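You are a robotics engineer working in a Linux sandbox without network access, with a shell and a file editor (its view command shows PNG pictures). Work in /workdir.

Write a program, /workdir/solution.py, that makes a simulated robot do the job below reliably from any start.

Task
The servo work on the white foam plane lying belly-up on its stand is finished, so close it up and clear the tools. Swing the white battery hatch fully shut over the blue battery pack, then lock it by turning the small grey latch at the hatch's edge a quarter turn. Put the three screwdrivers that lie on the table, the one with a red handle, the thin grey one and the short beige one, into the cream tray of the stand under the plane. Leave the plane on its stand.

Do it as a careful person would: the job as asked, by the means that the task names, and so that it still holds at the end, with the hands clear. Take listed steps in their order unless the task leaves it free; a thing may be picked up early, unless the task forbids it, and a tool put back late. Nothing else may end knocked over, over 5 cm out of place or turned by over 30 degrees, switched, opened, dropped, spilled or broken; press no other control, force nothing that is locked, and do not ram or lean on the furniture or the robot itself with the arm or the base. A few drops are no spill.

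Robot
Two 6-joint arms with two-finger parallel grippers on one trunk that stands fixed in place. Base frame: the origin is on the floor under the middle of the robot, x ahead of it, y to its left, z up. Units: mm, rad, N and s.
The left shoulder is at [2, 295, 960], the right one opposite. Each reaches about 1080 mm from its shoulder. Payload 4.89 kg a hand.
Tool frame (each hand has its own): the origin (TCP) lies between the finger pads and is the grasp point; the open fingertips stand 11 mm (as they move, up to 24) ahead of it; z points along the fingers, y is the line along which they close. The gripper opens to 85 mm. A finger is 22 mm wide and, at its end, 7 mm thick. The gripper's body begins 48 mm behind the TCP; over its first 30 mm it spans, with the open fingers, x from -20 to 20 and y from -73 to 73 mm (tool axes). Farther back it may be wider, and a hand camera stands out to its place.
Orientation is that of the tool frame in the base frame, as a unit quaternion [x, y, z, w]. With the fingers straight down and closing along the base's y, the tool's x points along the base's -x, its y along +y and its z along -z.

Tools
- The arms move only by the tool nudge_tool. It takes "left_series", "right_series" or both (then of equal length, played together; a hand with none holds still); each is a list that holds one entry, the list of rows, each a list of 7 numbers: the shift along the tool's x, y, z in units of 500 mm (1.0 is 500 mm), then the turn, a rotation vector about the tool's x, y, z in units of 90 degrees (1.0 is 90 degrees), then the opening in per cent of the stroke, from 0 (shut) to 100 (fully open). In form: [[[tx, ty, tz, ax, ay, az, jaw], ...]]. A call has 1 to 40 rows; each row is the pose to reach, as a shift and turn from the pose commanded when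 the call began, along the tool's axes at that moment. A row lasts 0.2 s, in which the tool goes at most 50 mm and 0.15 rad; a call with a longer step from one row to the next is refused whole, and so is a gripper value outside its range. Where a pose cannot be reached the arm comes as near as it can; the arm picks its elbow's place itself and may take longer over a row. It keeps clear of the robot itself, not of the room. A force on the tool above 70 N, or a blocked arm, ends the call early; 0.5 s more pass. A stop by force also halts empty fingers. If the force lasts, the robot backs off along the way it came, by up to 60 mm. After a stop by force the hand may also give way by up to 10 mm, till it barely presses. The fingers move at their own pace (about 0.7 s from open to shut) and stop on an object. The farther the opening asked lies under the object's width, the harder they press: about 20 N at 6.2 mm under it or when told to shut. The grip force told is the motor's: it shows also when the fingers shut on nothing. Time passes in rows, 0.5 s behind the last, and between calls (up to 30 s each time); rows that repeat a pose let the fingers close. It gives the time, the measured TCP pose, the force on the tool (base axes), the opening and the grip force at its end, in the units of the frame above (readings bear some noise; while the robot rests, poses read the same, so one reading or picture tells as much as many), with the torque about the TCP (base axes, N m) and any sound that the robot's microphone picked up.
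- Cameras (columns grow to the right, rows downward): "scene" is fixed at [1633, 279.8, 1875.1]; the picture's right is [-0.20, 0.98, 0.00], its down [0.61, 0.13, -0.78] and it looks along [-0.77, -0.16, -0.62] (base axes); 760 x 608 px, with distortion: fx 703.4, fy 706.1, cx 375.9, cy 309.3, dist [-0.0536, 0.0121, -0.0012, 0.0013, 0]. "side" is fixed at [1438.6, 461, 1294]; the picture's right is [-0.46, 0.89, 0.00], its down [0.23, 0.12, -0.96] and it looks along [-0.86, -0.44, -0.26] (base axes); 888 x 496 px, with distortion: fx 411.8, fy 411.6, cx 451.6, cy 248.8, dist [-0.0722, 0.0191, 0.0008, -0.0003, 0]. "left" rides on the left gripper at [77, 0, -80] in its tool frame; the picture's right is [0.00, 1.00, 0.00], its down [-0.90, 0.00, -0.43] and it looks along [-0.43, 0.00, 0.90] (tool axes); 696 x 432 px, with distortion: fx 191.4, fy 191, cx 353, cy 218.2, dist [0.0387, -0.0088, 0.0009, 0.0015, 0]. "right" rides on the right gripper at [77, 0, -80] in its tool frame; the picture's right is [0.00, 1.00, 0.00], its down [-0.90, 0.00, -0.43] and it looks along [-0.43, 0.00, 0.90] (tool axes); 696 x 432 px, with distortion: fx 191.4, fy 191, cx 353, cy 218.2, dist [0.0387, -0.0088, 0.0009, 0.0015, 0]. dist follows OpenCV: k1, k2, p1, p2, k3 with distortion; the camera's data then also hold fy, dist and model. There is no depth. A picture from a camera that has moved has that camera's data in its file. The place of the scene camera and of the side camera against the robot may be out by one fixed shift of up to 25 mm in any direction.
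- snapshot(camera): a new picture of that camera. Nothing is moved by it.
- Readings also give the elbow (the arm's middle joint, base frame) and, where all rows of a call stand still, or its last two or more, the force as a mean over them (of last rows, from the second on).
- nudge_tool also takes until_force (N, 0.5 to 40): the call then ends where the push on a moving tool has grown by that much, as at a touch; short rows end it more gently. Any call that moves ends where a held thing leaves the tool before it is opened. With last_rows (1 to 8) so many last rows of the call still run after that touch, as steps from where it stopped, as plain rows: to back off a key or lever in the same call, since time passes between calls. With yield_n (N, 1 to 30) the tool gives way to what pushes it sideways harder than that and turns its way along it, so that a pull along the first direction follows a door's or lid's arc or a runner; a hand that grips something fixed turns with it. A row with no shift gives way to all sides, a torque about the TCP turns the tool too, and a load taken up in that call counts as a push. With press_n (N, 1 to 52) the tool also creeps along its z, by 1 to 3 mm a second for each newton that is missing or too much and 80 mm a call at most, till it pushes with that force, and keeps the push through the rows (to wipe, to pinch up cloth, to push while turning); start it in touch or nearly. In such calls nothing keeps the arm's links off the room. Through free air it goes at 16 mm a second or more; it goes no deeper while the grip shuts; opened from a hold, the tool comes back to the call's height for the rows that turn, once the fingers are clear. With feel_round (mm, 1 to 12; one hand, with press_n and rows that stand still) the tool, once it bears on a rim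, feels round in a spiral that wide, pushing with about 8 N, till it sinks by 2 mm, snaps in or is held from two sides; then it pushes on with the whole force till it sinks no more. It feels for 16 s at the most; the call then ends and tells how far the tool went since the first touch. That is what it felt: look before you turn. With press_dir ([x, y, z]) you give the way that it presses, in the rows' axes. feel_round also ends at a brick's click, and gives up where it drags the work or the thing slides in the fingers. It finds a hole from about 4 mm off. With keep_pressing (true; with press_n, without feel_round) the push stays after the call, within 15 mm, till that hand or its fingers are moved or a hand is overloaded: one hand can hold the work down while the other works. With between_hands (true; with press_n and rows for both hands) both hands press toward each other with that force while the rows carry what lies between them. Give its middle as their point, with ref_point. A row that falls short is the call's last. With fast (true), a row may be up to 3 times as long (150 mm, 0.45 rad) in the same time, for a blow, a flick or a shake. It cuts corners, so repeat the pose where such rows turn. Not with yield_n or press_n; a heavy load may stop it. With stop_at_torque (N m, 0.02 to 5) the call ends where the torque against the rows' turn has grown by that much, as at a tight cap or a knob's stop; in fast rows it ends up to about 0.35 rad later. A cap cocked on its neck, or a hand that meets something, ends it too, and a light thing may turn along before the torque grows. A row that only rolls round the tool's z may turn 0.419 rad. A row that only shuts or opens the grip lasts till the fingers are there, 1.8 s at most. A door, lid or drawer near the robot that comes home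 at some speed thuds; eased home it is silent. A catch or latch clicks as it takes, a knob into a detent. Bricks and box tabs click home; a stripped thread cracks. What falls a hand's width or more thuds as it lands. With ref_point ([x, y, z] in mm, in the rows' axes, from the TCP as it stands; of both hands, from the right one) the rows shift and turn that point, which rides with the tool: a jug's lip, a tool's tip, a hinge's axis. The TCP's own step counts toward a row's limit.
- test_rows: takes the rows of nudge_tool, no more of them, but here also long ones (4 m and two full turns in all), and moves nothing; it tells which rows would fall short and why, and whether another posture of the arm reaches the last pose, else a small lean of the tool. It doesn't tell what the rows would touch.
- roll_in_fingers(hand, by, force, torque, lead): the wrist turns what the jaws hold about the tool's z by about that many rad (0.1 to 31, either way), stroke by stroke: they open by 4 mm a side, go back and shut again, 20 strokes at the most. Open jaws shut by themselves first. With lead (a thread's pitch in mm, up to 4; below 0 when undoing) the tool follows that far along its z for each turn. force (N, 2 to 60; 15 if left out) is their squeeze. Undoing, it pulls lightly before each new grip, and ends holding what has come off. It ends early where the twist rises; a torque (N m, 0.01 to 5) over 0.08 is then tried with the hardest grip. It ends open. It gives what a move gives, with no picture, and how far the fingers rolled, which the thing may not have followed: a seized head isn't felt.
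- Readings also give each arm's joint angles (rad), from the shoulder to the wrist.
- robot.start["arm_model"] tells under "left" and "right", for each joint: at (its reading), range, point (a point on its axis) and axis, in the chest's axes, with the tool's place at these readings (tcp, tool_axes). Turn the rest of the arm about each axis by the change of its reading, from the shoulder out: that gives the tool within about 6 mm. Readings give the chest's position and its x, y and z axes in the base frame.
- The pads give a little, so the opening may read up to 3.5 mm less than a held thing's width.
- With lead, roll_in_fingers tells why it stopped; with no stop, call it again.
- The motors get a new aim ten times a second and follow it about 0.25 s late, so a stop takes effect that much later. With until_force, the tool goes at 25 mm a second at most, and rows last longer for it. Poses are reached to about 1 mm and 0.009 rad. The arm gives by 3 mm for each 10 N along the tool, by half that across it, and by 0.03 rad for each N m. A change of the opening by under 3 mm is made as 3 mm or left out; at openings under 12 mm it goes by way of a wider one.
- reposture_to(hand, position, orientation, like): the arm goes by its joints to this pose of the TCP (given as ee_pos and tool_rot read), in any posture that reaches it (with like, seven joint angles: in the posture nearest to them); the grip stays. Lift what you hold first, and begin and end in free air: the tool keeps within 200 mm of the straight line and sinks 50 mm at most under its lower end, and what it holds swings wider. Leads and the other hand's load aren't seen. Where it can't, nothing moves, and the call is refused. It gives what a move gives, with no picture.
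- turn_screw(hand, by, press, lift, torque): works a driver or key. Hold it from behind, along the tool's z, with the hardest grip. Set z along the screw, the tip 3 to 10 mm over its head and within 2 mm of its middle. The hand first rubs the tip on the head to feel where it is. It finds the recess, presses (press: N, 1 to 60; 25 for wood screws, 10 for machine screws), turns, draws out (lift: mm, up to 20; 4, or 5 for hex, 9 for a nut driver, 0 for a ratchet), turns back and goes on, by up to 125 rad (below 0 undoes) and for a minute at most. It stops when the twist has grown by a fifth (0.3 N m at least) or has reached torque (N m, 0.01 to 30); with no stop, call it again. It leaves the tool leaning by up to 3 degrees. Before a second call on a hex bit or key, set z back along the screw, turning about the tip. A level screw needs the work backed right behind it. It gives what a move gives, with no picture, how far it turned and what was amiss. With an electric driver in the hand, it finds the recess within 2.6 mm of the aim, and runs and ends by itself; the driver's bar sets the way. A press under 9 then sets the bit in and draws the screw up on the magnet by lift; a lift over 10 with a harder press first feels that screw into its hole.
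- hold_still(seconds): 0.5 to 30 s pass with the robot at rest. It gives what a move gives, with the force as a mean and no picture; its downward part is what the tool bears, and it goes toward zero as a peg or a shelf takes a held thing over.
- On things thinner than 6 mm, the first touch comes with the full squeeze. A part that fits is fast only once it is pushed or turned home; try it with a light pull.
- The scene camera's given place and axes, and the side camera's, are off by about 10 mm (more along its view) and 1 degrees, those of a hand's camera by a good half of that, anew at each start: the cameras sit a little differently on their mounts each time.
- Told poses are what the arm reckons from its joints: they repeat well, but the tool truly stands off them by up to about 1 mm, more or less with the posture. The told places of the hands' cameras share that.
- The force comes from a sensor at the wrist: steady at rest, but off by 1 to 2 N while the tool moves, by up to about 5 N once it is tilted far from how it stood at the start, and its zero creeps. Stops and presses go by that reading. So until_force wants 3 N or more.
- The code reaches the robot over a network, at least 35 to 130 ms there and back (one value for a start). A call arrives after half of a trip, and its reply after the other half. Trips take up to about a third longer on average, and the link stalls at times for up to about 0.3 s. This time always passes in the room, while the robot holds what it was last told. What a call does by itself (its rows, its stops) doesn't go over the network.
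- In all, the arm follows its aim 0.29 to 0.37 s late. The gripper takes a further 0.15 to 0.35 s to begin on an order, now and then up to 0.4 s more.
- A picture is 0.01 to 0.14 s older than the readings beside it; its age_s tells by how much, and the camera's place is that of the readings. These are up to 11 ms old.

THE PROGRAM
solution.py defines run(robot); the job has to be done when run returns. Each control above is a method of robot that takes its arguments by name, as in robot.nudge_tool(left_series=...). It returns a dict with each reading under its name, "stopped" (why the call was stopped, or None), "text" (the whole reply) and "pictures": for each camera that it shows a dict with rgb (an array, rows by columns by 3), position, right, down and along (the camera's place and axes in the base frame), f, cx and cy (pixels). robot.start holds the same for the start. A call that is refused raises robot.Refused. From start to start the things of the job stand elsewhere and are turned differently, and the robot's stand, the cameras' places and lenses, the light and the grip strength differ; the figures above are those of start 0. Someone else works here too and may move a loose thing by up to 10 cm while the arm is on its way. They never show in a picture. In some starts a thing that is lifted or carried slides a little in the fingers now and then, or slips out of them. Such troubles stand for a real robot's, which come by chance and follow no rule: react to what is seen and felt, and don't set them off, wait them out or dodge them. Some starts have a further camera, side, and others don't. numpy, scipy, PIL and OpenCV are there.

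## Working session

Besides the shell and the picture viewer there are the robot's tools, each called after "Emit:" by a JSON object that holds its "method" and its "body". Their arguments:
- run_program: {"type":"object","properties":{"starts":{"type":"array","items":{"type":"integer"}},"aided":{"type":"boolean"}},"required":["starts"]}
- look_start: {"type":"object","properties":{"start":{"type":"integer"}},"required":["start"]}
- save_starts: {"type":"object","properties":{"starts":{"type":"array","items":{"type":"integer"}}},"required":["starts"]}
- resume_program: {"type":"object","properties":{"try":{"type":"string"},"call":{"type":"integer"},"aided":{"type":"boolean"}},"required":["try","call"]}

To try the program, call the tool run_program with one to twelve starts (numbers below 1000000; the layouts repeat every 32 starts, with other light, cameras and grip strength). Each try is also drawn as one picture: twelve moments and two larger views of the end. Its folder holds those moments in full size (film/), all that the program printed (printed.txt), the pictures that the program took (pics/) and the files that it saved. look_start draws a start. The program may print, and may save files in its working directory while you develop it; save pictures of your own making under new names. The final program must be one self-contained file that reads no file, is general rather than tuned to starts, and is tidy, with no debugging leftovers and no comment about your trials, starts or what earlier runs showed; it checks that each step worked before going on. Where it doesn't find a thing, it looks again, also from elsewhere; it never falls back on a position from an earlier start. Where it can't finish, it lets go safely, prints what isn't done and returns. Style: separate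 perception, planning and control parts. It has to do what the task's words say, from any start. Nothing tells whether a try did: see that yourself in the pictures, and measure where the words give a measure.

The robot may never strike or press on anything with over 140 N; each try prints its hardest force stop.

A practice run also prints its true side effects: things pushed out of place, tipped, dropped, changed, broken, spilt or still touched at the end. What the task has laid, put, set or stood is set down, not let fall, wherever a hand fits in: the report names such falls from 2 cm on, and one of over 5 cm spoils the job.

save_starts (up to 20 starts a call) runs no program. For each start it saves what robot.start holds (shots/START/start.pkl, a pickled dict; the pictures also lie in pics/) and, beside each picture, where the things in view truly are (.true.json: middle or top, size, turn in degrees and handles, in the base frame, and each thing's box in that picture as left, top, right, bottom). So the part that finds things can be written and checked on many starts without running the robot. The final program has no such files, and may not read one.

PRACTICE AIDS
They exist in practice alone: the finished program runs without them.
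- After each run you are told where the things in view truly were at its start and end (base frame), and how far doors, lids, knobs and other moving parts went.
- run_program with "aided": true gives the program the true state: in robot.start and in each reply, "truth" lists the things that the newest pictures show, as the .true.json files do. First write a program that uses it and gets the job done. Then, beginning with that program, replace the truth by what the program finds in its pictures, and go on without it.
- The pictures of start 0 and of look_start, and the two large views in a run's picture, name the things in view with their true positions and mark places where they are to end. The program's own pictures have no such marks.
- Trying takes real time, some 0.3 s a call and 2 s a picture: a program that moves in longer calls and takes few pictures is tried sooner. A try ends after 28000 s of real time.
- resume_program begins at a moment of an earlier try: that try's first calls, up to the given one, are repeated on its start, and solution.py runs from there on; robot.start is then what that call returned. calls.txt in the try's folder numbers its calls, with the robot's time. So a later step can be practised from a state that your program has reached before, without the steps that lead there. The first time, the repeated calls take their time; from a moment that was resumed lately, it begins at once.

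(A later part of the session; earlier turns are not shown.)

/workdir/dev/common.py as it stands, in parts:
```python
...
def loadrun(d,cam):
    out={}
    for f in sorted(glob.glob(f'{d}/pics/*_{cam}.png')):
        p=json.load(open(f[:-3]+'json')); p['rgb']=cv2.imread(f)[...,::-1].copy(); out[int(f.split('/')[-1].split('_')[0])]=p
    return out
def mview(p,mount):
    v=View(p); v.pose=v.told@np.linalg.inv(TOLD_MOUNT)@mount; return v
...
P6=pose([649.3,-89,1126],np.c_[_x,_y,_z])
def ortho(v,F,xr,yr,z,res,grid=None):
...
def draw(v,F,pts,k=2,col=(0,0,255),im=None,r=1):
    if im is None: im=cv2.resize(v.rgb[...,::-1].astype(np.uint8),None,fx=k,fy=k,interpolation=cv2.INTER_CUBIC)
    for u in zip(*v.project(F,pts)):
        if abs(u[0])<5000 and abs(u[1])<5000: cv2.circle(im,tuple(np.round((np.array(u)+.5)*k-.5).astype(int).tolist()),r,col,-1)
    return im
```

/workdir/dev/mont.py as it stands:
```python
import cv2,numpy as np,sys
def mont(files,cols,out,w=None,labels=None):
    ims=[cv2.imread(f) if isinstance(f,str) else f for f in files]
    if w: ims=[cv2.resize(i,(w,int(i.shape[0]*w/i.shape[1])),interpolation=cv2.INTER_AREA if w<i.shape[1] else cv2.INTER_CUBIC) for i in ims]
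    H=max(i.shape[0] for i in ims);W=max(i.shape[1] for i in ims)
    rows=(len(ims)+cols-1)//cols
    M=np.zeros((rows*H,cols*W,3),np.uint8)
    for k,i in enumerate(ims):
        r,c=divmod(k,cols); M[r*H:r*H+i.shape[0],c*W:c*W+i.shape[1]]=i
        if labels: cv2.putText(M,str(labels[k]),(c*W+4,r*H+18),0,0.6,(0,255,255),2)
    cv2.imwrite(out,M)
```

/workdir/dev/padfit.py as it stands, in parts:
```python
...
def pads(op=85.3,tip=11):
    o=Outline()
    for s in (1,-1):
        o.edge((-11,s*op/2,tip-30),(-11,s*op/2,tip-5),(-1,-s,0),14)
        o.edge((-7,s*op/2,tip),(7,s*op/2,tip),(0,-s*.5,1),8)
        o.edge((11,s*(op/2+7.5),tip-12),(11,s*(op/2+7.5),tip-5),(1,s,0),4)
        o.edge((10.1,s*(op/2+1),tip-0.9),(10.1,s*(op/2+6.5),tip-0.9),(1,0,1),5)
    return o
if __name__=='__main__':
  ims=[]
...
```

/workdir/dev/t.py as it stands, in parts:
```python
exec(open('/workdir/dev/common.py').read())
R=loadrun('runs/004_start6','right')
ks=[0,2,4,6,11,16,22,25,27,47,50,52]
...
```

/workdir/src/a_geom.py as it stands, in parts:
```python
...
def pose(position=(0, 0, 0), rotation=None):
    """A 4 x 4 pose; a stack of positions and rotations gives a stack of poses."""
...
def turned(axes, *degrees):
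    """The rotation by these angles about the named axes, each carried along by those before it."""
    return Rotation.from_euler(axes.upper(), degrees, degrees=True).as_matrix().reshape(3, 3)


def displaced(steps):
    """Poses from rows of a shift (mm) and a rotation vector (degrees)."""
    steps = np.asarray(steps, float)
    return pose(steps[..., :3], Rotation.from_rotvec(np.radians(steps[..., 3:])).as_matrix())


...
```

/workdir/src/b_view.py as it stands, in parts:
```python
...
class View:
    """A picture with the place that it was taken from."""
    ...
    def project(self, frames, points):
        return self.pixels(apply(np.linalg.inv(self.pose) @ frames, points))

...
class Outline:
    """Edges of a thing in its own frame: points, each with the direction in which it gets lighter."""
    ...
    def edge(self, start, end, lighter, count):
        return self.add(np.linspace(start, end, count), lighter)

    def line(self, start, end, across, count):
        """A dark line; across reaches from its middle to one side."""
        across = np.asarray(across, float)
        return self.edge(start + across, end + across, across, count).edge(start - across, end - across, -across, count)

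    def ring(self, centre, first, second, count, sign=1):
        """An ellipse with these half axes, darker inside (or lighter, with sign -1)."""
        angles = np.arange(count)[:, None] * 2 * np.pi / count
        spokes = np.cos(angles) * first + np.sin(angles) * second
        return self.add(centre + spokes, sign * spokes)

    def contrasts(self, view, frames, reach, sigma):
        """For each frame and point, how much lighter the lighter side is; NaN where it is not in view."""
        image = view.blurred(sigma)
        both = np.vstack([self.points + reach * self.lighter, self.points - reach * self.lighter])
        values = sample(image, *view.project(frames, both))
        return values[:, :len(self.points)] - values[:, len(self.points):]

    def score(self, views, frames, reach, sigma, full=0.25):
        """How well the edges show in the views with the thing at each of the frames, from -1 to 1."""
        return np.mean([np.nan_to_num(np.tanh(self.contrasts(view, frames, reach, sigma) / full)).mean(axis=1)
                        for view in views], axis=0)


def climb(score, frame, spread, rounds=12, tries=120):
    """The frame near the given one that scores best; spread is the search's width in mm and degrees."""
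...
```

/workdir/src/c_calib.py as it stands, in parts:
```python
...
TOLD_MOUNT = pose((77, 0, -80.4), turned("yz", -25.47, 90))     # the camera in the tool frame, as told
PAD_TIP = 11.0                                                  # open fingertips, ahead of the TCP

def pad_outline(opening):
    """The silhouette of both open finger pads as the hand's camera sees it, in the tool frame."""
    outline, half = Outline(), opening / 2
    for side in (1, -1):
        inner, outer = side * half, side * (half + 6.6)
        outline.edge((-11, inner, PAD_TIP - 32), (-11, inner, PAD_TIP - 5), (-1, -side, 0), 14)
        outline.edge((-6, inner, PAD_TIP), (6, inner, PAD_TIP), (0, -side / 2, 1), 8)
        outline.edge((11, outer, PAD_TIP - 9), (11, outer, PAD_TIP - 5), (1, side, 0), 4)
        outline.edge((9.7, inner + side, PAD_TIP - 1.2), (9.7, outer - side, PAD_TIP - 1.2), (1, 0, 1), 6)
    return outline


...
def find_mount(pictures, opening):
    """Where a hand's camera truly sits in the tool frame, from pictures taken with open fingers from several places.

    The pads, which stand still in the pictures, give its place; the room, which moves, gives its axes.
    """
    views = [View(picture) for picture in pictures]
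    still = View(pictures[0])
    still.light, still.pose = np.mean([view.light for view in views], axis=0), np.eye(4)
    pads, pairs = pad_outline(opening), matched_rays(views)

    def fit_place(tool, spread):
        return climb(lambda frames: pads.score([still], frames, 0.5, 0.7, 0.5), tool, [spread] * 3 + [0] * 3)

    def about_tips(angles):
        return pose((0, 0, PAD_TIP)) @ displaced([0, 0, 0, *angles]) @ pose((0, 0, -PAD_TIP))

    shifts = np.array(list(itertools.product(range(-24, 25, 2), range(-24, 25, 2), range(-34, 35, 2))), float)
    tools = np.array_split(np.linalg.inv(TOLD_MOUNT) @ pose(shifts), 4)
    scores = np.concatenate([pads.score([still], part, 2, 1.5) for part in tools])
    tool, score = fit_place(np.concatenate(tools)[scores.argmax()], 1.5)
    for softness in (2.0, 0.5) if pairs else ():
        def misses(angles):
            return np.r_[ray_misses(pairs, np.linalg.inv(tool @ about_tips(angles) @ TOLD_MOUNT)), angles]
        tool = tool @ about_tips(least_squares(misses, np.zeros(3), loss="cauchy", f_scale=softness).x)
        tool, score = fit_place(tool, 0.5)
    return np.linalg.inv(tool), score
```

View /workdir/out/a.png

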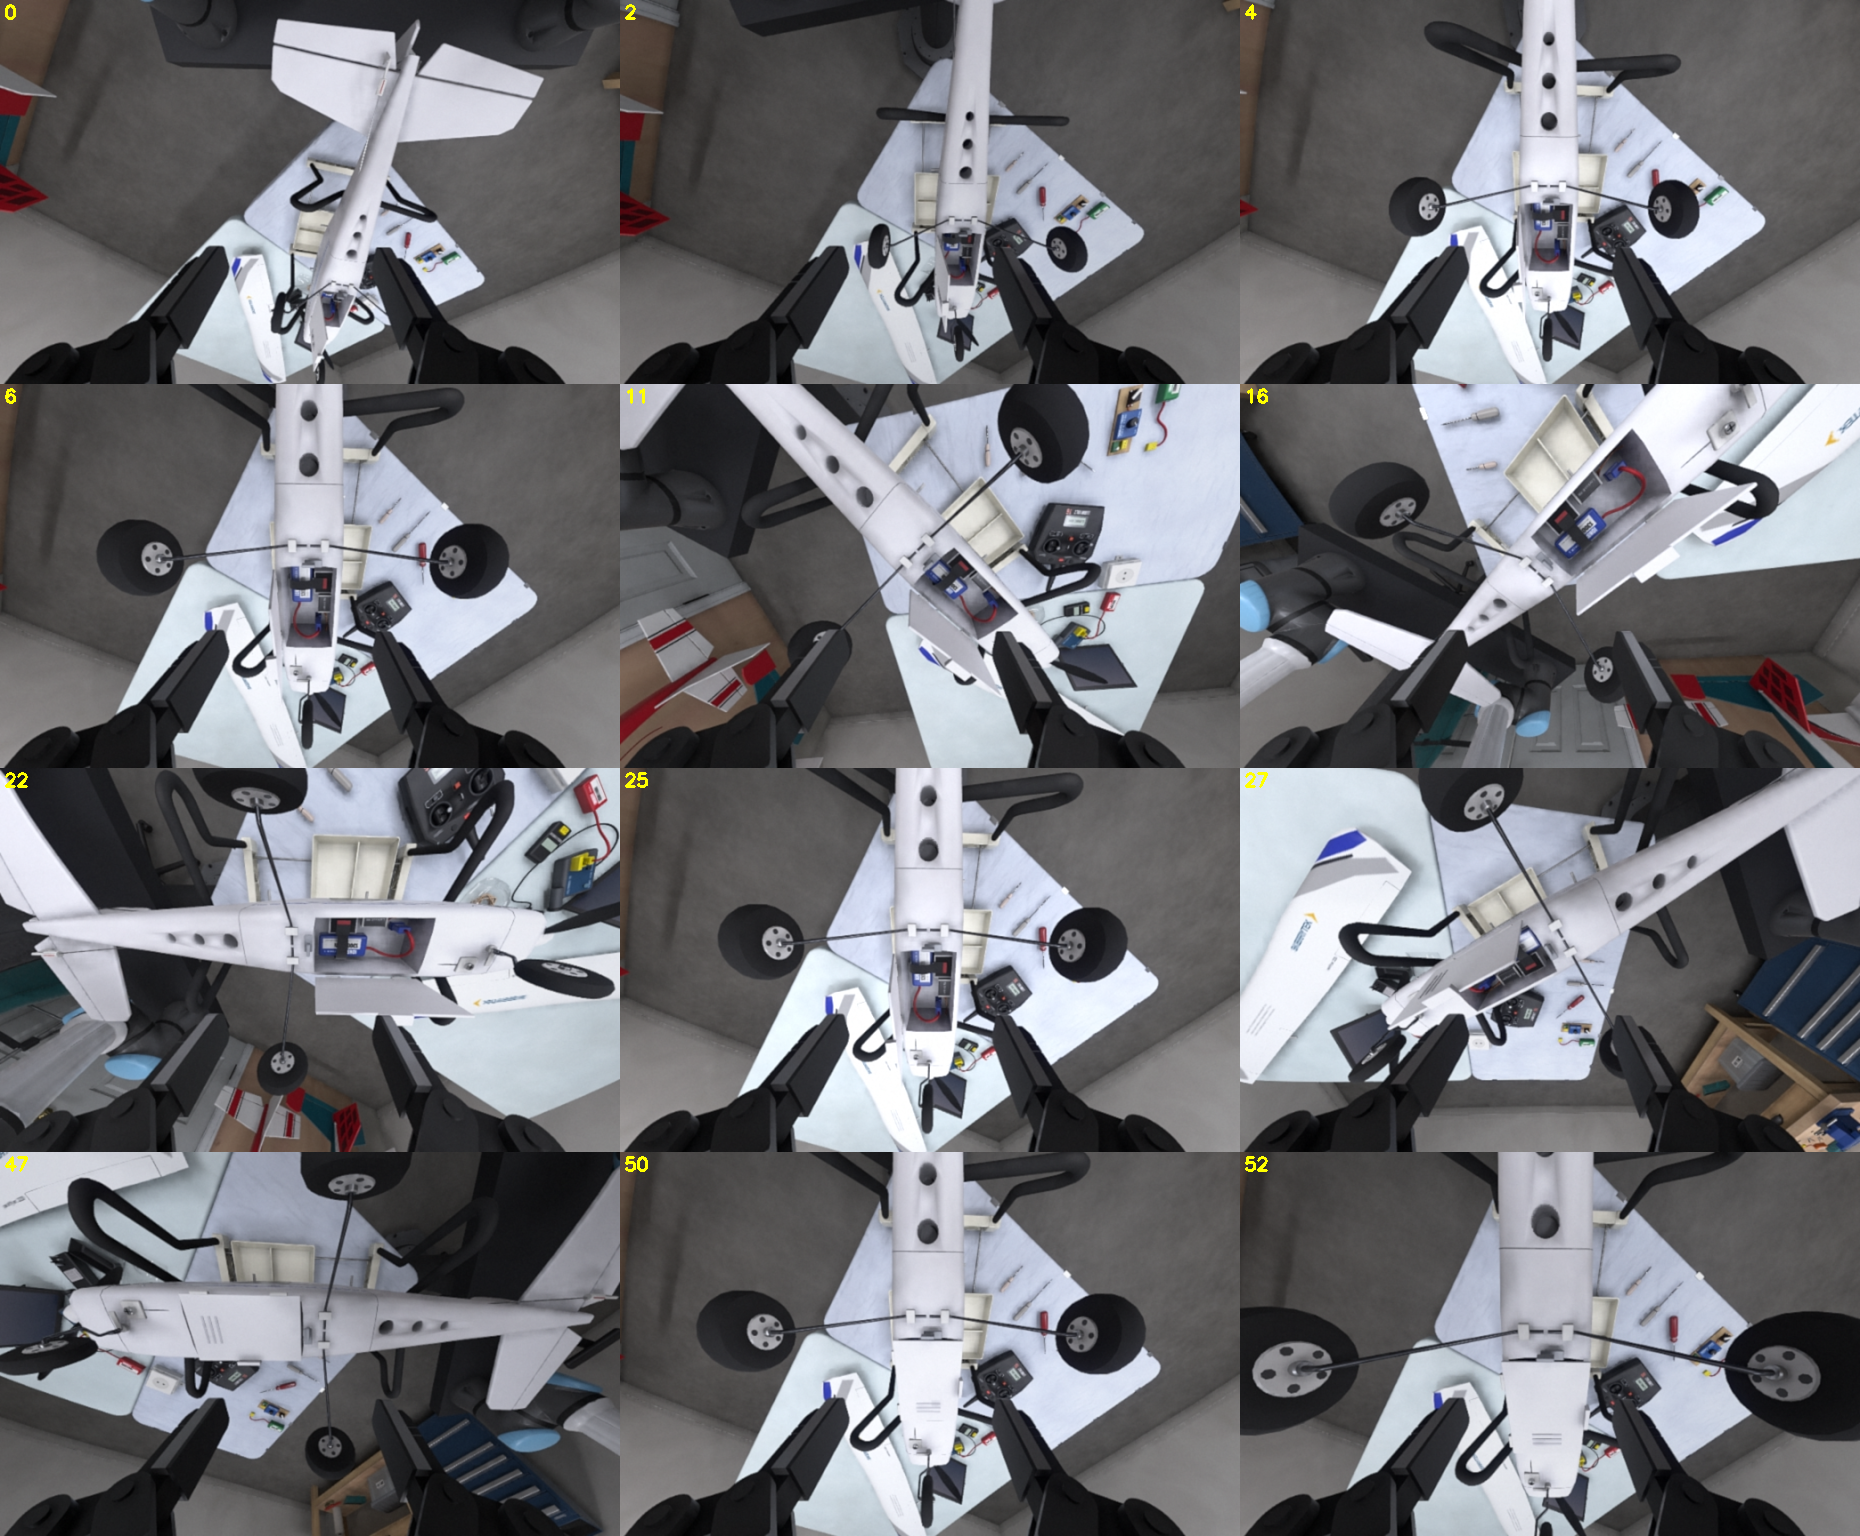

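```bash
cd /workdir && cat > dev/fitfeat.py <<'E'
exec(open('/workdir/dev/common.py').read())
R=loadrun('runs/004_start6','right'); mr,ml=pickle.load(open('out/m6.pkl','rb'))
V={k:mview(p,mr) for k,p in R.items()}
OPEN=[0,2,4,6,9,11,13,16,18,20,22,25,27,29]; SHUT=[47,50,52,54,56,58,61,63,65,67,70,72,74]
def cem(make,p0,sp,ks,reach=1.0,sigma=0.7,n=14,tries=60,full=0.4):
    rg=np.random.default_rng(0); m=np.array(p0,float); s=np.array(sp,float); vs=[V[k] for k in ks]
    for _ in range(n):
        ps=m+rg.normal(size=(tries,len(m)))*s; ps[0]=m
        sc=np.array([make(*p).score(vs,P6[None],reach,sigma,full)[0] for p in ps])
        b=ps[np.argsort(-sc)[:8]]; s=np.sqrt(0.6*((b-m)**2).mean(0)+0.25*s*s); m=b.mean(0)
    return m,sc.max()
if __name__=='__main__':
    ALL=OPEN+SHUT
    for x,r in ((-105,9),(-141,7),(-175,5)):
        print('hole',cem(lambda x,y,z,r,q,t:Outline().ring(np.array([x,y,z]),np.array([r,0,t*r]),np.array([0,q,0]),16),[x,0,-10,r,r,0.1],[5,2,6,2,2,0.1],ALL,1.5))
    print('seam',cem(lambda x,z,w:Outline().line(np.array([x,-15,z]),np.array([x,15,z]),[w,0,0],10),[-85,-7,0.5],[2,3,0.0],ALL,1.0))
    for s in (1,-1):
        print('leg',s,cem(lambda x,z,x2,z2:Outline().line(np.array([x,s*35,z]),np.array([x2,s*95,z2]),[1.5,0,0],12),[-20.3,4,-22,55],[2,4,2,4],ALL,1.5))
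        print('hub',s,cem(lambda x,y,z,r,t:Outline().ring(np.array([x,s*y,z]),np.array([r,0,0]),np.array([0,t*r,r]),16,-1),[-22,116,72,14,0],[3,4,3,3,0.1],ALL,2))
        print('wire',s,cem(lambda x,z:Outline().line(np.array([x,s*4,z]),np.array([x,s*13,z]),[1.2,0,0],6),[-20.3,-4.5],[1,2],ALL,1))
        print('hinge',s,cem(lambda x,z,x2,z2:Outline().line(np.array([x,s*50,z]),np.array([x2,s*185,z2]),[2,0,0],12),[-426,-78,-426,-78],[4,4,4,4],[0,22,27,47,13,18,20],2))
        for xa,xb in ((-260,-190),(-170,-100),(-80,-35)):
            print('side',s,xa,xb,cem(lambda y,z,y2:Outline().edge((xa,s*y,z),(xb,s*y2,z),(0,-s,0),8),[38,-30,42],[5,12,5],ALL,2))
    print('bay rear',cem(lambda x,z:Outline().edge((x,-25,z),(x,30,z),(-1,0,0),10),[7,-5],[2,2],OPEN,1))
    print('bay front',cem(lambda x,z:Outline().edge((x,-15,z),(x,30,z),(1,0,0),10),[152,-5],[2,2],OPEN,1))
    print('bay side',cem(lambda y,z,y2,z2:Outline().edge((15,y,z),(140,y2,z2),(0,1,0),10),[37,-5,37,-5],[2,2,2,2],OPEN,1))
E
time python3 dev/fitfeat.py
```

```text
hole (array([-105.51,    0.91,  -18.74,   10.17,   10.59,    0.14]), np.float32(0.6797772))
hole (array([-150.21,    1.03,  -24.44,    6.91,    8.13,   -0.01]), np.float32(0.55400485))
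hole (array([-188.21,    2.11,  -28.64,    4.13,    7.06,    0.04]), np.float32(0.332513))
seam (array([-87.95, -14.51,   0.5 ]), np.float32(0.12536055))
leg 1 (array([-21.43,   2.34, -26.68,  56.27]), np.float32(0.6410096))
hub 1 (array([-27.67, 117.77,  69.65,  13.69,   0.01]), np.float32(0.61702806))
wire 1 (array([-20.96,  -5.09]), np.float32(0.5751462))
hinge 1 (array([-425.72,  -76.85, -425.11,  -75.58]), np.float32(0.16202249))
side 1 -260 -190 (array([ 26.76, -48.07,  35.76]), np.float32(0.46722952))
side 1 -170 -100 (array([ 32.82, -29.93,  39.91]), np.float32(0.504382))
side 1 -80 -35 (array([ 39.21, -15.82,  41.49]), np.float32(0.3643725))
leg -1 (array([-21.43,   1.07, -27.64,  55.77]), np.float32(0.3593799))
hub -1 (array([-29.03, 116.9 ,  69.87,  13.59,  -0.03]), np.float32(0.43874148))
wire -1 (array([-21.09,  -5.16]), np.float32(0.57734156))
hinge -1 (array([-426.25,  -76.54, -426.48,  -76.98]), np.float32(0.1845266))
side -1 -260 -190 (array([ 20.48, -41.95,  31.47]), np.float32(0.47385815))
side -1 -170 -100 (array([ 28.32, -26.92,  37.8 ]), np.float32(0.5520061))
side -1 -80 -35 (array([31.87, -8.84, 38.4 ]), np.float32(0.39678115))
bay rear (array([ 6.69, -3.7 ]), np.float32(0.4129344))
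bay front (array([150.31,  -3.39]), np.float32(0.5518138))
bay side (array([36.98, -4.18, 37.38, -3.92]), np.float32(0.6943151))
real	0m32.044s
user	0m31.782s
sys	0m0.332s
```

```bash
cd /workdir && cat > dev/t.py <<'E'
exec(open('/workdir/dev/common.py').read())
R=loadrun('runs/004_start6','right'); mr,ml=pickle.load(open('out/m6.pkl','rb'))
ks=[50,52,54,56,58,61,63,65,67,70,72,77]
ims=[]
for k in ks:
    v=mview(R[k],mr); u,w=v.project(P6,np.array([[0,0,5.]])); u=int(u[0]);w=int(w[0])
    c=v.rgb[...,::-1].astype(np.uint8); c=np.pad(c,((60,60),(60,60),(0,0)))[w+60-40:w+60+40,u+60-50:u+60+50]
    ims.append(cv2.resize(c,None,fx=4.5,fy=4.5,interpolation=cv2.INTER_CUBIC))
    print(k,(np.linalg.inv(P6)@v.pose)[:3,3])
mont(ims,4,'out/a.png',labels=ks)
E
python3 dev/t.py
```

```text
50 [-76.73   7.82 192.25]
52 [-76.73   7.94 142.36]
54 [-55.84   8.36 112.99]
56 [-76.02   7.04 106.87]
58 [-77.2    8.47 192.8 ]
61 [  8.16  76.6  192.83]
63 [ 70.09  31.84 192.77]
65 [ 71.34  30.37 191.66]
67 [ 71.52  28.53 189.18]
70 [ 73.49  28.36 187.55]
72 [ 73.39  25.73 187.96]
77 [  8.13  76.57 122.73]
```

View /workdir/out/a.png

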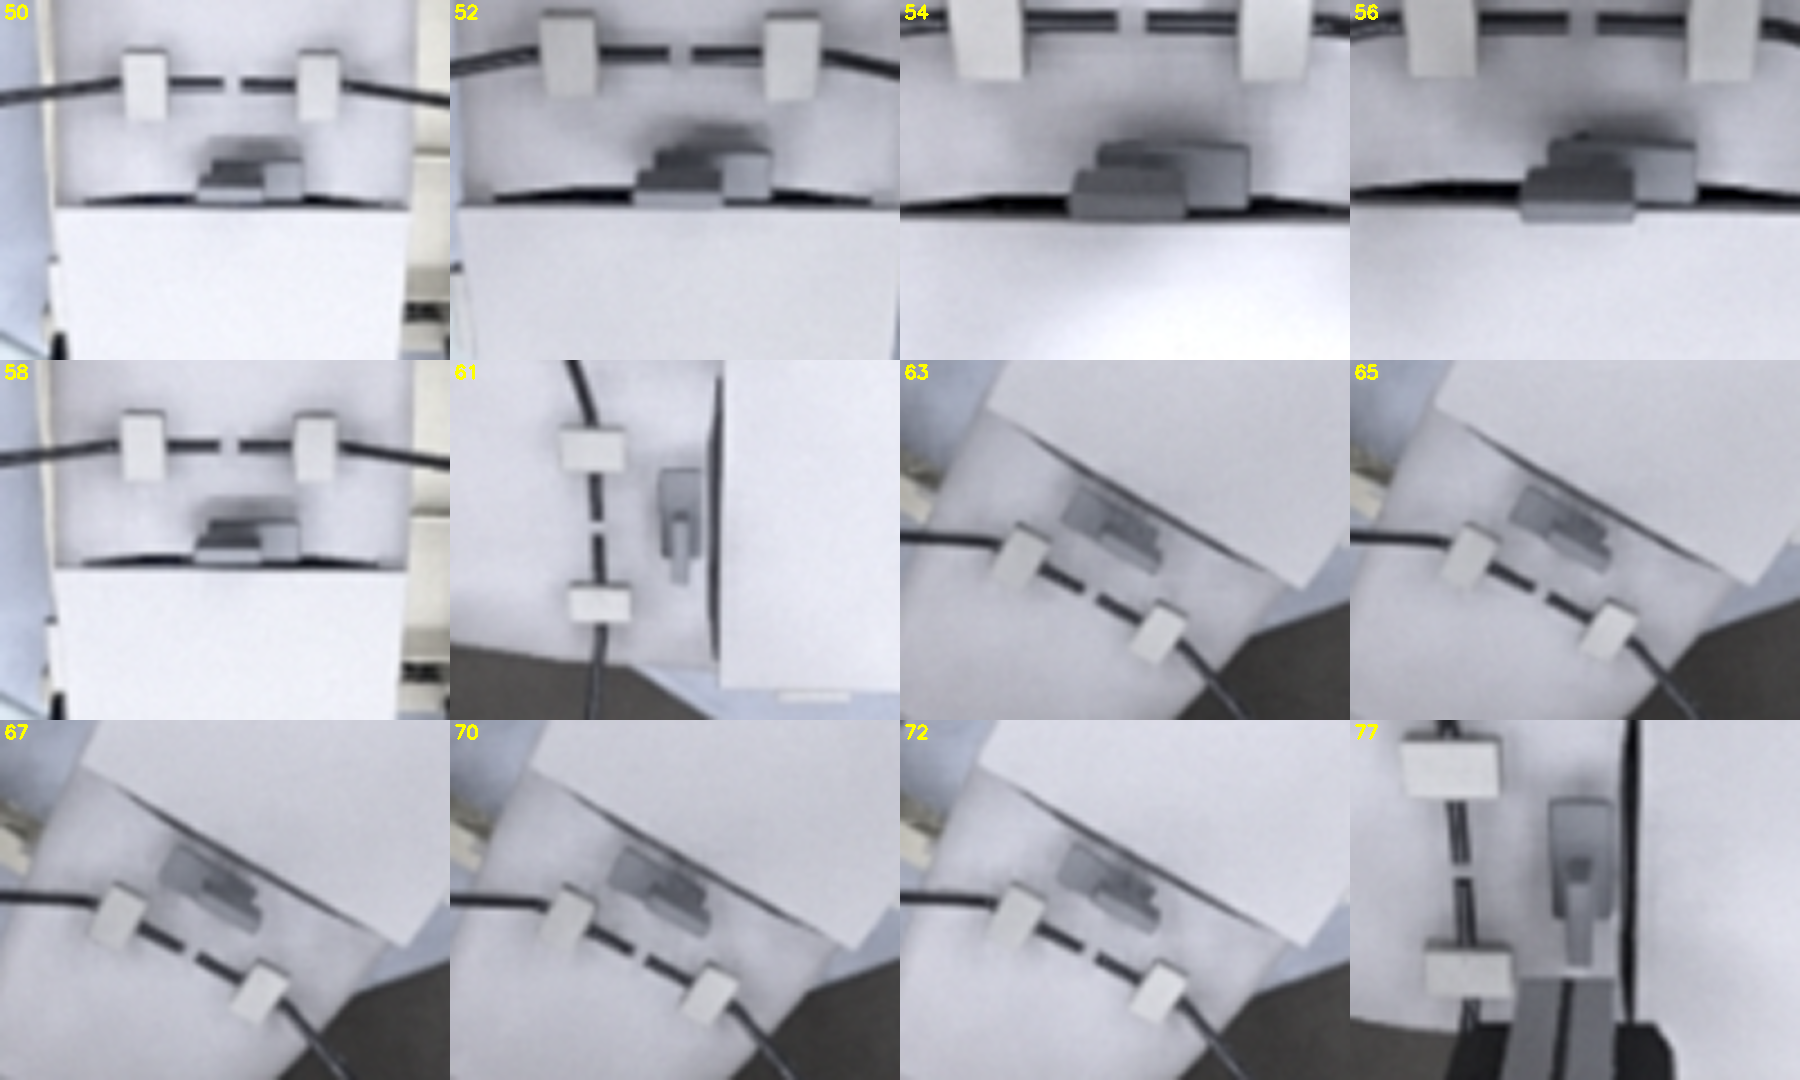

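```bash
cd /workdir && cat > src/d_plane.py <<'E'


# ======================================================================== perception: the plane, its hatch and its latch
# The plane's frame has its origin in the latch's pivot, level with the shut hatch; x points to the nose, z up.

VENTS = ((-105.5, -18.7, 10.4), (-150.0, -24.4, 7.8), (-188.0, -28.6, 6.0))     # holes in the belly: x, z, radius
HINGE = np.array([0.0, -45.3, -1.2])                                            # a point on the hatch's hinge line


def gear_outline():
    """The wire of the landing gear, next to the latch."""
    outline = Outline()
    for side in (1, -1):
        outline.line((-21, side * 4, -5.1), (-21, side * 13, -5.1), (1.2, 0, 0), 6)
        outline.line((-21.4, side * 35, 1.7), (-27.2, side * 95, 56), (1.5, 0, 0), 8)
    return outline


def plane_outline():
    outline = gear_outline()
    for x, z, radius in VENTS:
        outline.ring((x, 0, z), (radius, 0, 0.1 * radius), (0, radius, 0), 12)
    for side in (1, -1):
        outline.ring((-28.3, side * 117.3, 69.8), (13.6, 0, 0), (0, 0, 13.6), 12, -1)
        outline.edge((-260, side * 23.6, -45), (-190, side * 33.6, -45), (0, -side, 0), 6)
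        outline.edge((-170, side * 30.6, -28), (-100, side * 38.9, -28), (0, -side, 0), 6)
        outline.edge((-80, side * 36, -12), (-35, side * 40, -12), (0, -side, 0), 4)
    return outline


def dark_spots(view, count):
    """Pixel places of the most striking round dark spots."""
    smooth = cv2.GaussianBlur(view.light, (0, 0), 4.5)
    xx, yy, xy = (cv2.Sobel(smooth, cv2.CV_32F, *order) for order in ((2, 0), (0, 2), (1, 1)))
    strength = np.where(xx > 0, xx * yy - xy * xy, 0) * view.clear
    rows, columns = np.nonzero(strength == cv2.dilate(strength, np.ones((13, 13))))
    best = np.argsort(-strength[rows, columns])[:count]
    return np.column_stack([columns[best], rows[best]])


def fit_plane(views, guess, spread=1.0):
    outline = plane_outline()
    guess, _ = climb(lambda frames: outline.score(views, frames, 3, 1.5), guess, spread * np.array([6, 6, 8, 3, 3, 3]))
    return climb(lambda frames: outline.score(views, frames, 1.2, 0.7, 0.4), guess, (1.5, 1.5, 2, 1, 1, 1))


def find_plane(views):
    """The plane's frame and how well it fits: each dark spot is tried as the belly's first hole, at any height and turn."""
    outline, seen = plane_outline(), views[0]
    rays = seen.rays(dark_spots(seen, 20)) @ seen.pose[:3, :3].T
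    rays = rays[rays[:, 2] < -0.5]
    holes = seen.pose[:3, 3] + np.concatenate([rays * drop / -rays[:, 2:] for drop in np.geomspace(150, 520, 30)])
    turns = displaced([(0, 0, 0, 0, 0, yaw) for yaw in range(0, 360, 5)]) @ pose((-VENTS[0][0], 0, -VENTS[0][1]))
    frames = (pose(holes)[:, None] @ turns).reshape(-1, 4, 4)
    frames = outline.best([seen], frames, 5, 2.5, 2000)
    return max((fit_plane(views, frame) for frame in outline.best(views, frames, 5, 2.5, 3)), key=lambda fit: fit[1])
E
python3 - <<'E'
import re
s=open('/workdir/src/b_view.py').read()
s=s.replace('''        return self.edge(start + across, end + across, across, count).edge(start - across, end - across, -across, count)
''','''        for side in (across, -across):
            self.edge(start + side, end + side, side, count)
        return self
''')
s=s.replace('''                        for view in views], axis=0)

''','''                        for view in views], axis=0)

    def best(self, views, frames, reach, sigma, count):
        """So many of the frames as score best."""
        scores = [self.score(views, frames[i:i + 4000], reach, sigma) for i in range(0, len(frames), 4000)]
        return frames[np.argsort(-np.concatenate(scores))[:count]]

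''',1)
open('/workdir/src/b_view.py','w').write(s)
s=open('/workdir/src/c_calib.py').read()
s=s.replace('''    tools = np.array_split(np.linalg.inv(TOLD_MOUNT) @ pose(shifts), 4)
    scores = np.concatenate([pads.score([still], part, 2, 1.5) for part in tools])
    tool, score = fit_place(np.concatenate(tools)[scores.argmax()], 1.5)
''','''    tool, score = fit_place(pads.best([still], np.linalg.inv(TOLD_MOUNT) @ pose(shifts), 2, 1.5, 1)[0], 1.5)
''')
s+='''

def hand_view(picture, mount, opening):
    """A hand camera's picture, put at its true place and with the fingers masked out."""
    view = View(picture)
    view.pose = view.told @ np.linalg.inv(TOLD_MOUNT) @ mount
    height, width = view.light.shape
    grid = np.stack(np.meshgrid(np.arange(1.5, width, 4), np.arange(1.5, height, 4)), axis=-1)
    rays, hidden = view.rays(grid) @ mount[:3, :3].T, False
    for x in (-12, 0, 12):
        _, y, z = (mount[:3, 3] + rays * (x - mount[0, 3]) / np.minimum(rays[:, :1], -1e-3)).T
        beside, knuckle = np.abs(y) - opening / 2, np.maximum(fingertip(opening) - 25 - z, 0)
        hidden |= (z < fingertip(opening) + 2.5) & (beside > -2.5 - knuckle / 3) & (beside < 10 + 1.5 * knuckle)
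    view.clear = cv2.resize(np.float32(~hidden).reshape(grid.shape[:2]), (width, height), interpolation=cv2.INTER_NEAREST)
    return view
'''
s=s.replace('''def pad_outline(opening):''','''def fingertip(opening):
    """How far the fingertips stand ahead of the TCP at this opening."""
    return np.interp(opening, (0, 15, 30, 45, 60, 72, 85), (24.2, 24.0, 23.0, 21.6, 19.3, 16.0, PAD_TIP))


def pad_outline(opening):''')
open('/workdir/src/c_calib.py','w').write(s)
E
cat > dev/t.py <<'E'
exec(open('/workdir/dev/common.py').read())
R=loadrun('runs/004_start6','right'); mr,ml=pickle.load(open('out/m6.pkl','rb'))
def dev(F,G=P6):
    D=np.linalg.inv(G)@F; return np.r_[D[:3,3],np.degrees(Rotation.from_matrix(D[:3,:3]).as_rotvec())]
for ks in ([0,2,4],[2,0],[2],[2,11,13],[4,13,27],[13,27,29],[47,50,52],[0],[22,2]):
    vs=[hand_view(R[k],mr,85.2) for k in ks]; t=time.time()
    F,s=find_plane(vs); print(ks,dev(F),round(s,2),round(time.time()-t,1))
ims=[]
for k,o in ((2,85),(13,85),(32,0),(91,30)):
    v=hand_view(R[k],mr,o); im=(v.rgb[...,::-1]*(0.6+0.4*v.clear[...,None])+(1-v.clear[...,None])*[0,80,0]).astype(np.uint8)
    ims.append(draw(v,P6,plane_outline().points,1,im=im))
mont(ims,2,'out/a.png')
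E
python3 dev/t.py
```

```text
[0, 2, 4] [-0.05  0.31  0.75  0.51 -0.07 -0.01] 0.41 1.5
[2, 0] [-1.06 -0.51  1.91  0.1  -0.23 -0.13] 0.34 1.1
[2] [-1.36 -0.67  2.05 -0.17  0.3  -0.16] 0.46 1.0
[2, 11, 13] [-0.09  0.26  0.07  0.01  0.1  -0.28] 0.5 1.4
[4, 13, 27] [ 0.1   0.3   0.29  0.13  0.2  -0.25] 0.56 1.4
[13, 27, 29] [ 0.04  0.11 -0.04  0.09  0.23 -0.28] 0.53 1.4
[47, 50, 52] [-0.17  0.26  0.11  0.16  0.13 -0.24] 0.53 1.3
[0] [ 2.96  0.68  0.1   0.36 -2.9  -0.97] 0.24 1.1
[22, 2] [-0.1   0.31  0.18 -0.03  0.08 -0.26] 0.47 1.3
```

View /workdir/out/a.png

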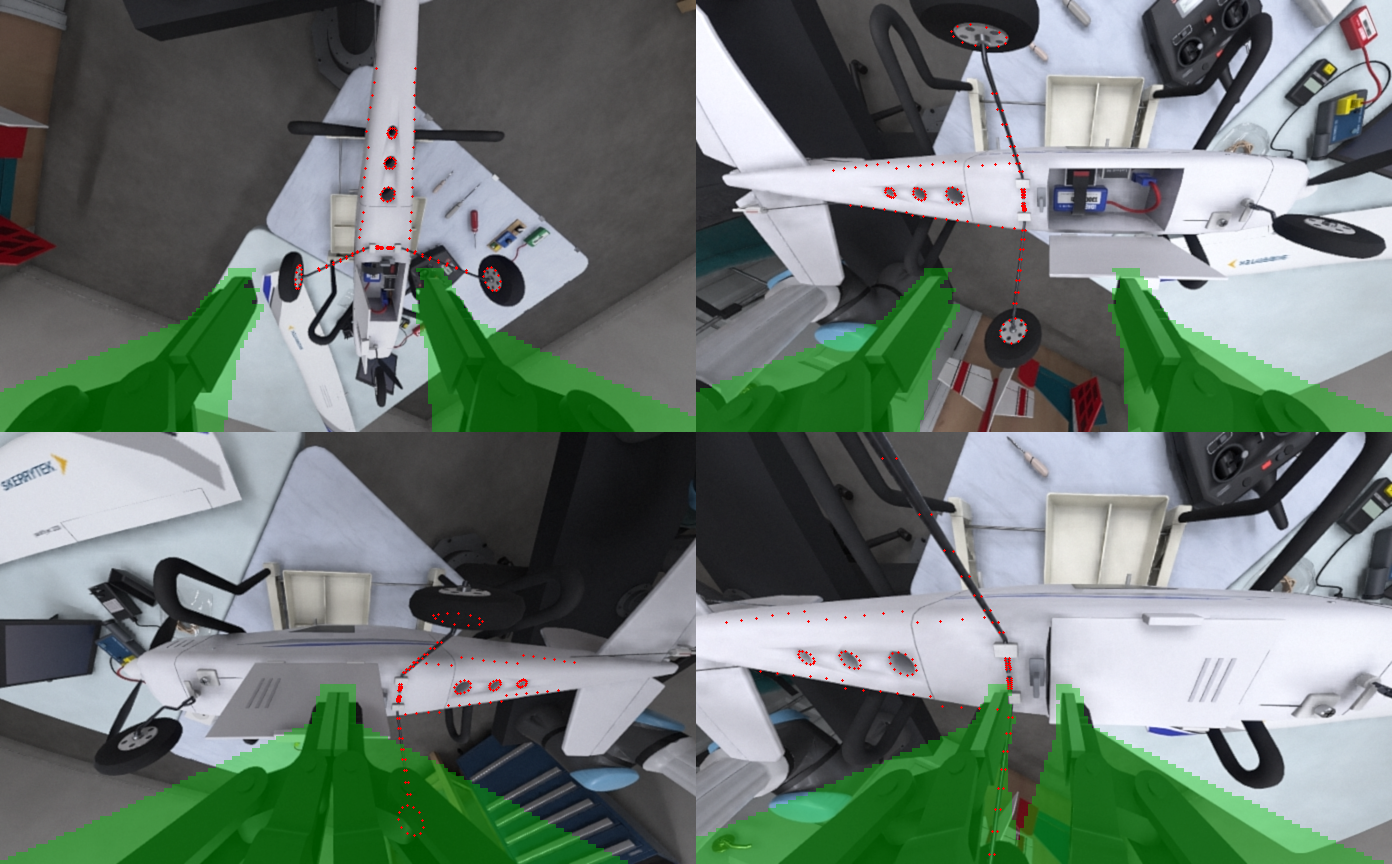

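```bash
cd /workdir && cat > dev/t.py <<'E'
exec(open('/workdir/dev/fitfeat.py').read().split("if __name__")[0])
A=np.array
K=[50,52,54,56,58,61,74,77,79]
print('tongue end',cem(lambda y,z:Outline().edge((-3,y,z),(3,y,z),(0,1,0),6),[17,2],[1,1.5],[50,52,54,56,58,61,63,74,77,79],0.6))
print('plate -x',cem(lambda x,z:Outline().edge((x,9,z),(x,16,z),(-1,0,0),6),[-5,2],[1,1.5],[50,52,54,56,58,61,63,74,77,79],0.6))
print('plate +x',cem(lambda x,z:Outline().edge((x,9,z),(x,16,z),(1,0,0),6),[5,2],[1,1.5],[50,52,54,56,58,61,63,74,77,79],0.6))
print('fin end',cem(lambda y,z:Outline().edge((-1,y,z),(1,y,z),(0,-1,0),6),[-7,12],[1,0.5],[50,52,54,56,58,61,63,74,77,79],0.6))
print('fin sides',cem(lambda x,w:Outline().line((x,-6,12),(x,0,12),(w,0,0),6),[0,1.7],[1,0.5],[61,74,77,79],0.6))
print('hatch rear',cem(lambda x,z:Outline().edge((x,-25,z),(x,-10,z),(1,0,0),6).edge((x,20,z),(x,30,z),(1,0,0),6),[9,0],[1,1],SHUT,0.8))
print('hatch free',cem(lambda y,z:Outline().edge((15,y,z),(55,y,z),(0,-1,0),6).edge((105,y,z),(145,y,z),(0,-1,0),6),[43,0],[2,2],SHUT,0.8))
print('hatch hinge',cem(lambda y,z:Outline().edge((15,y,z),(145,y,z),(0,1,0),16),[-44,0],[2,2],SHUT,0.8))
def vents(x,dx,w,z):
    o=Outline()
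    for i in (-1,0,1): o.line((x+i*dx,-12,z),(x+i*dx,12,z),(w,0,0),6)
    return o
print('vents',cem(vents,[121,8,1.2,0],[3,1,0.3,1],SHUT,0.8))
mont([ortho(V[k],P6,(-30,170),(-60,60),0,0.22,10) for k in (47,61,50,63)],2,'out/a.png')
E
python3 dev/t.py
```

```text
tongue end (array([17.64,  0.1 ]), np.float32(0.17771527))
plate -x (array([-5.7 ,  0.31]), np.float32(0.15414332))
plate +x (array([4.89, 6.53]), np.float32(0.23500772))
fin end (array([-4.56, 15.17]), np.float32(0.056842368))
fin sides (array([-0.08,  2.5 ]), np.float32(0.16572398))
hatch rear (array([ 9.35, -1.86]), np.float32(0.64312744))
hatch free (array([43.6 ,  0.23]), np.float32(0.31098235))
hatch hinge (array([-43.62,  -0.48]), np.float32(0.24077798))
vents (array([119.35,   8.01,   1.8 ,  -0.23]), np.float32(0.1877458))
```

View /workdir/out/a.png

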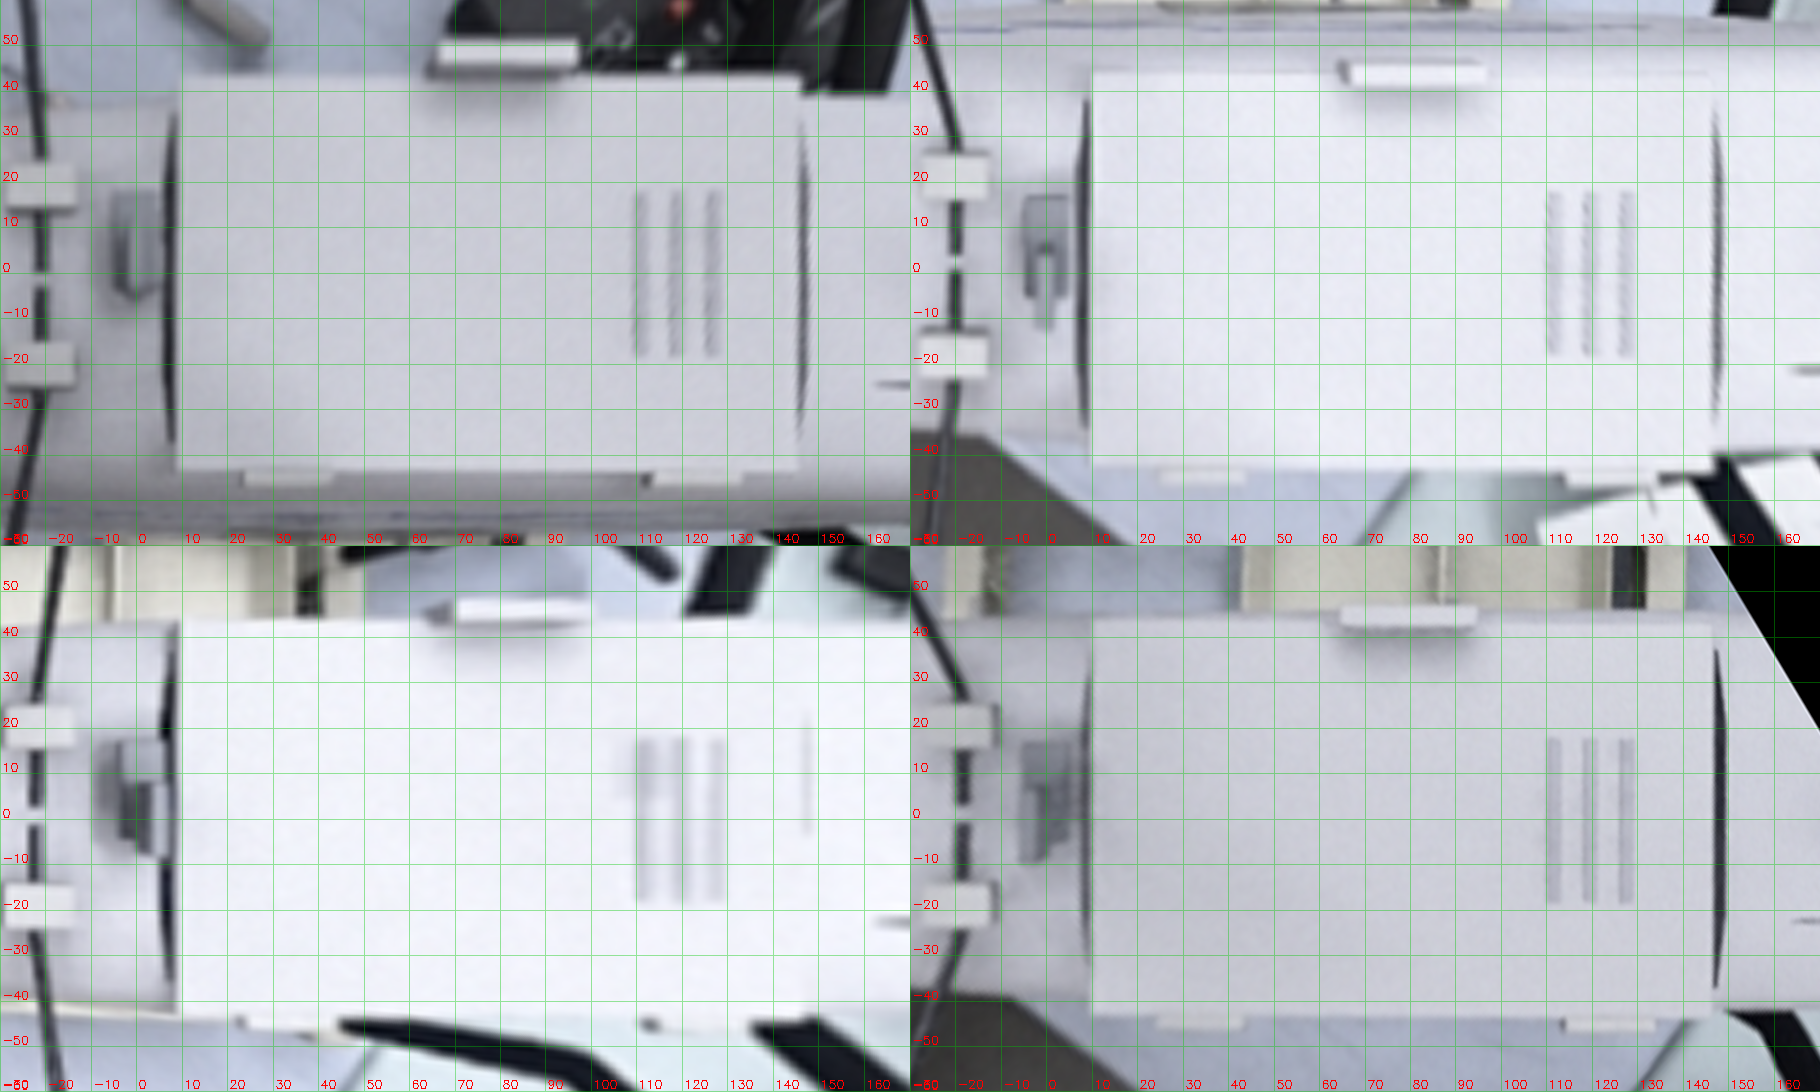

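```bash
cd /workdir && cat >> src/d_plane.py <<'E'


def hatch_frame(plane, angle):
    """The plane's frame, swung about the hinge with the hatch."""
    return plane @ pose(HINGE, turned("x", angle)) @ pose(-HINGE)


def hatch_angle(views, plane):
    """How far the hatch stands open, in degrees, by its free edge, its two ends and its slots."""
    outline = Outline().edge((14, 43.6, 0), (58, 43.6, 0), (0, -1, 0), 10).edge((100, 43.6, 0), (142, 43.6, 0), (0, -1, 0), 10)
    outline.edge((9.3, -15, -1), (9.3, 41, -1), (1, 0, 0), 10).edge((146, -15, -1), (146, 41, -1), (-1, 0, 0), 10)
    for x in (111.3, 119.3, 127.3):
        outline.line((x, -14, 0), (x, 14, 0), (1.8, 0, 0), 3)
    angles = np.arange(-5, 170, 0.5)
    frames = np.array([hatch_frame(plane, angle) for angle in angles])
    scores = [np.nan_to_num(np.tanh(np.abs(outline.contrasts(view, frames, 1.2, 0.7)) / 0.12)) for view in views]
    return angles[np.mean(scores, axis=(0, 2)).argmax()]


def latch_outline():
    """The grey latch on the white foam, with its tongue along x."""
    outline = Outline().line((8, 0, 1.5), (16, 0, 1.5), (0, 5.2, 0), 8).edge((17.4, -4, 1.5), (17.4, 4, 1.5), (1, 0, 0), 8)
    return outline.line((-4.5, 0, 1.5), (4, 0, 1.5), (0, 5.2, 0), 4)


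def latch_angle(views, plane):
    """How far the latch's tongue is turned away from the hatch, in degrees: 0 is locked, 90 is open."""
    angles = np.arange(-180, 180, 1.0)
    frames = plane @ displaced([(0, 0, 0, 0, 0, angle) for angle in angles])
    return angles[latch_outline().score(views, frames, 1.0, 0.7).argmax()]
E
cat > dev/t.py <<'E'
exec(open('/workdir/dev/common.py').read())
R=loadrun('runs/004_start6','right'); mr,ml=pickle.load(open('out/m6.pkl','rb'))
for ks in ([2,11,13],[4,13,27],[13,27,29],[6,11,13],[29],[6,27,29],[47,50,52],[47],[50],[52],[61],[47,61,63]):
    vs=[hand_view(R[k],mr,85.2) for k in ks]; t=time.time()
    F,s=fit_plane(vs,P6); print(ks,hatch_angle(vs,F),latch_angle(vs,F),round(s,2),round(time.time()-t,1))
E
python3 dev/t.py
```

```text
[2, 11, 13] 78.0 114.0 0.5 0.1
[4, 13, 27] 80.0 112.0 0.56 0.1
[13, 27, 29] 79.5 102.0 0.53 0.1
[6, 11, 13] 12.5 104.0 0.54 0.1
[29] 79.5 98.0 0.51 0.0
[6, 27, 29] 80.0 107.0 0.54 0.1
[47, 50, 52] 0.0 -54.0 0.53 0.1
[47] 0.5 -50.0 0.54 0.0
[50] 0.5 -54.0 0.56 0.0
[52] 0.0 -56.0 0.52 0.0
[61] 0.0 96.0 0.51 0.0
[47, 61, 63] 1.0 49.0 0.47 0.1
```

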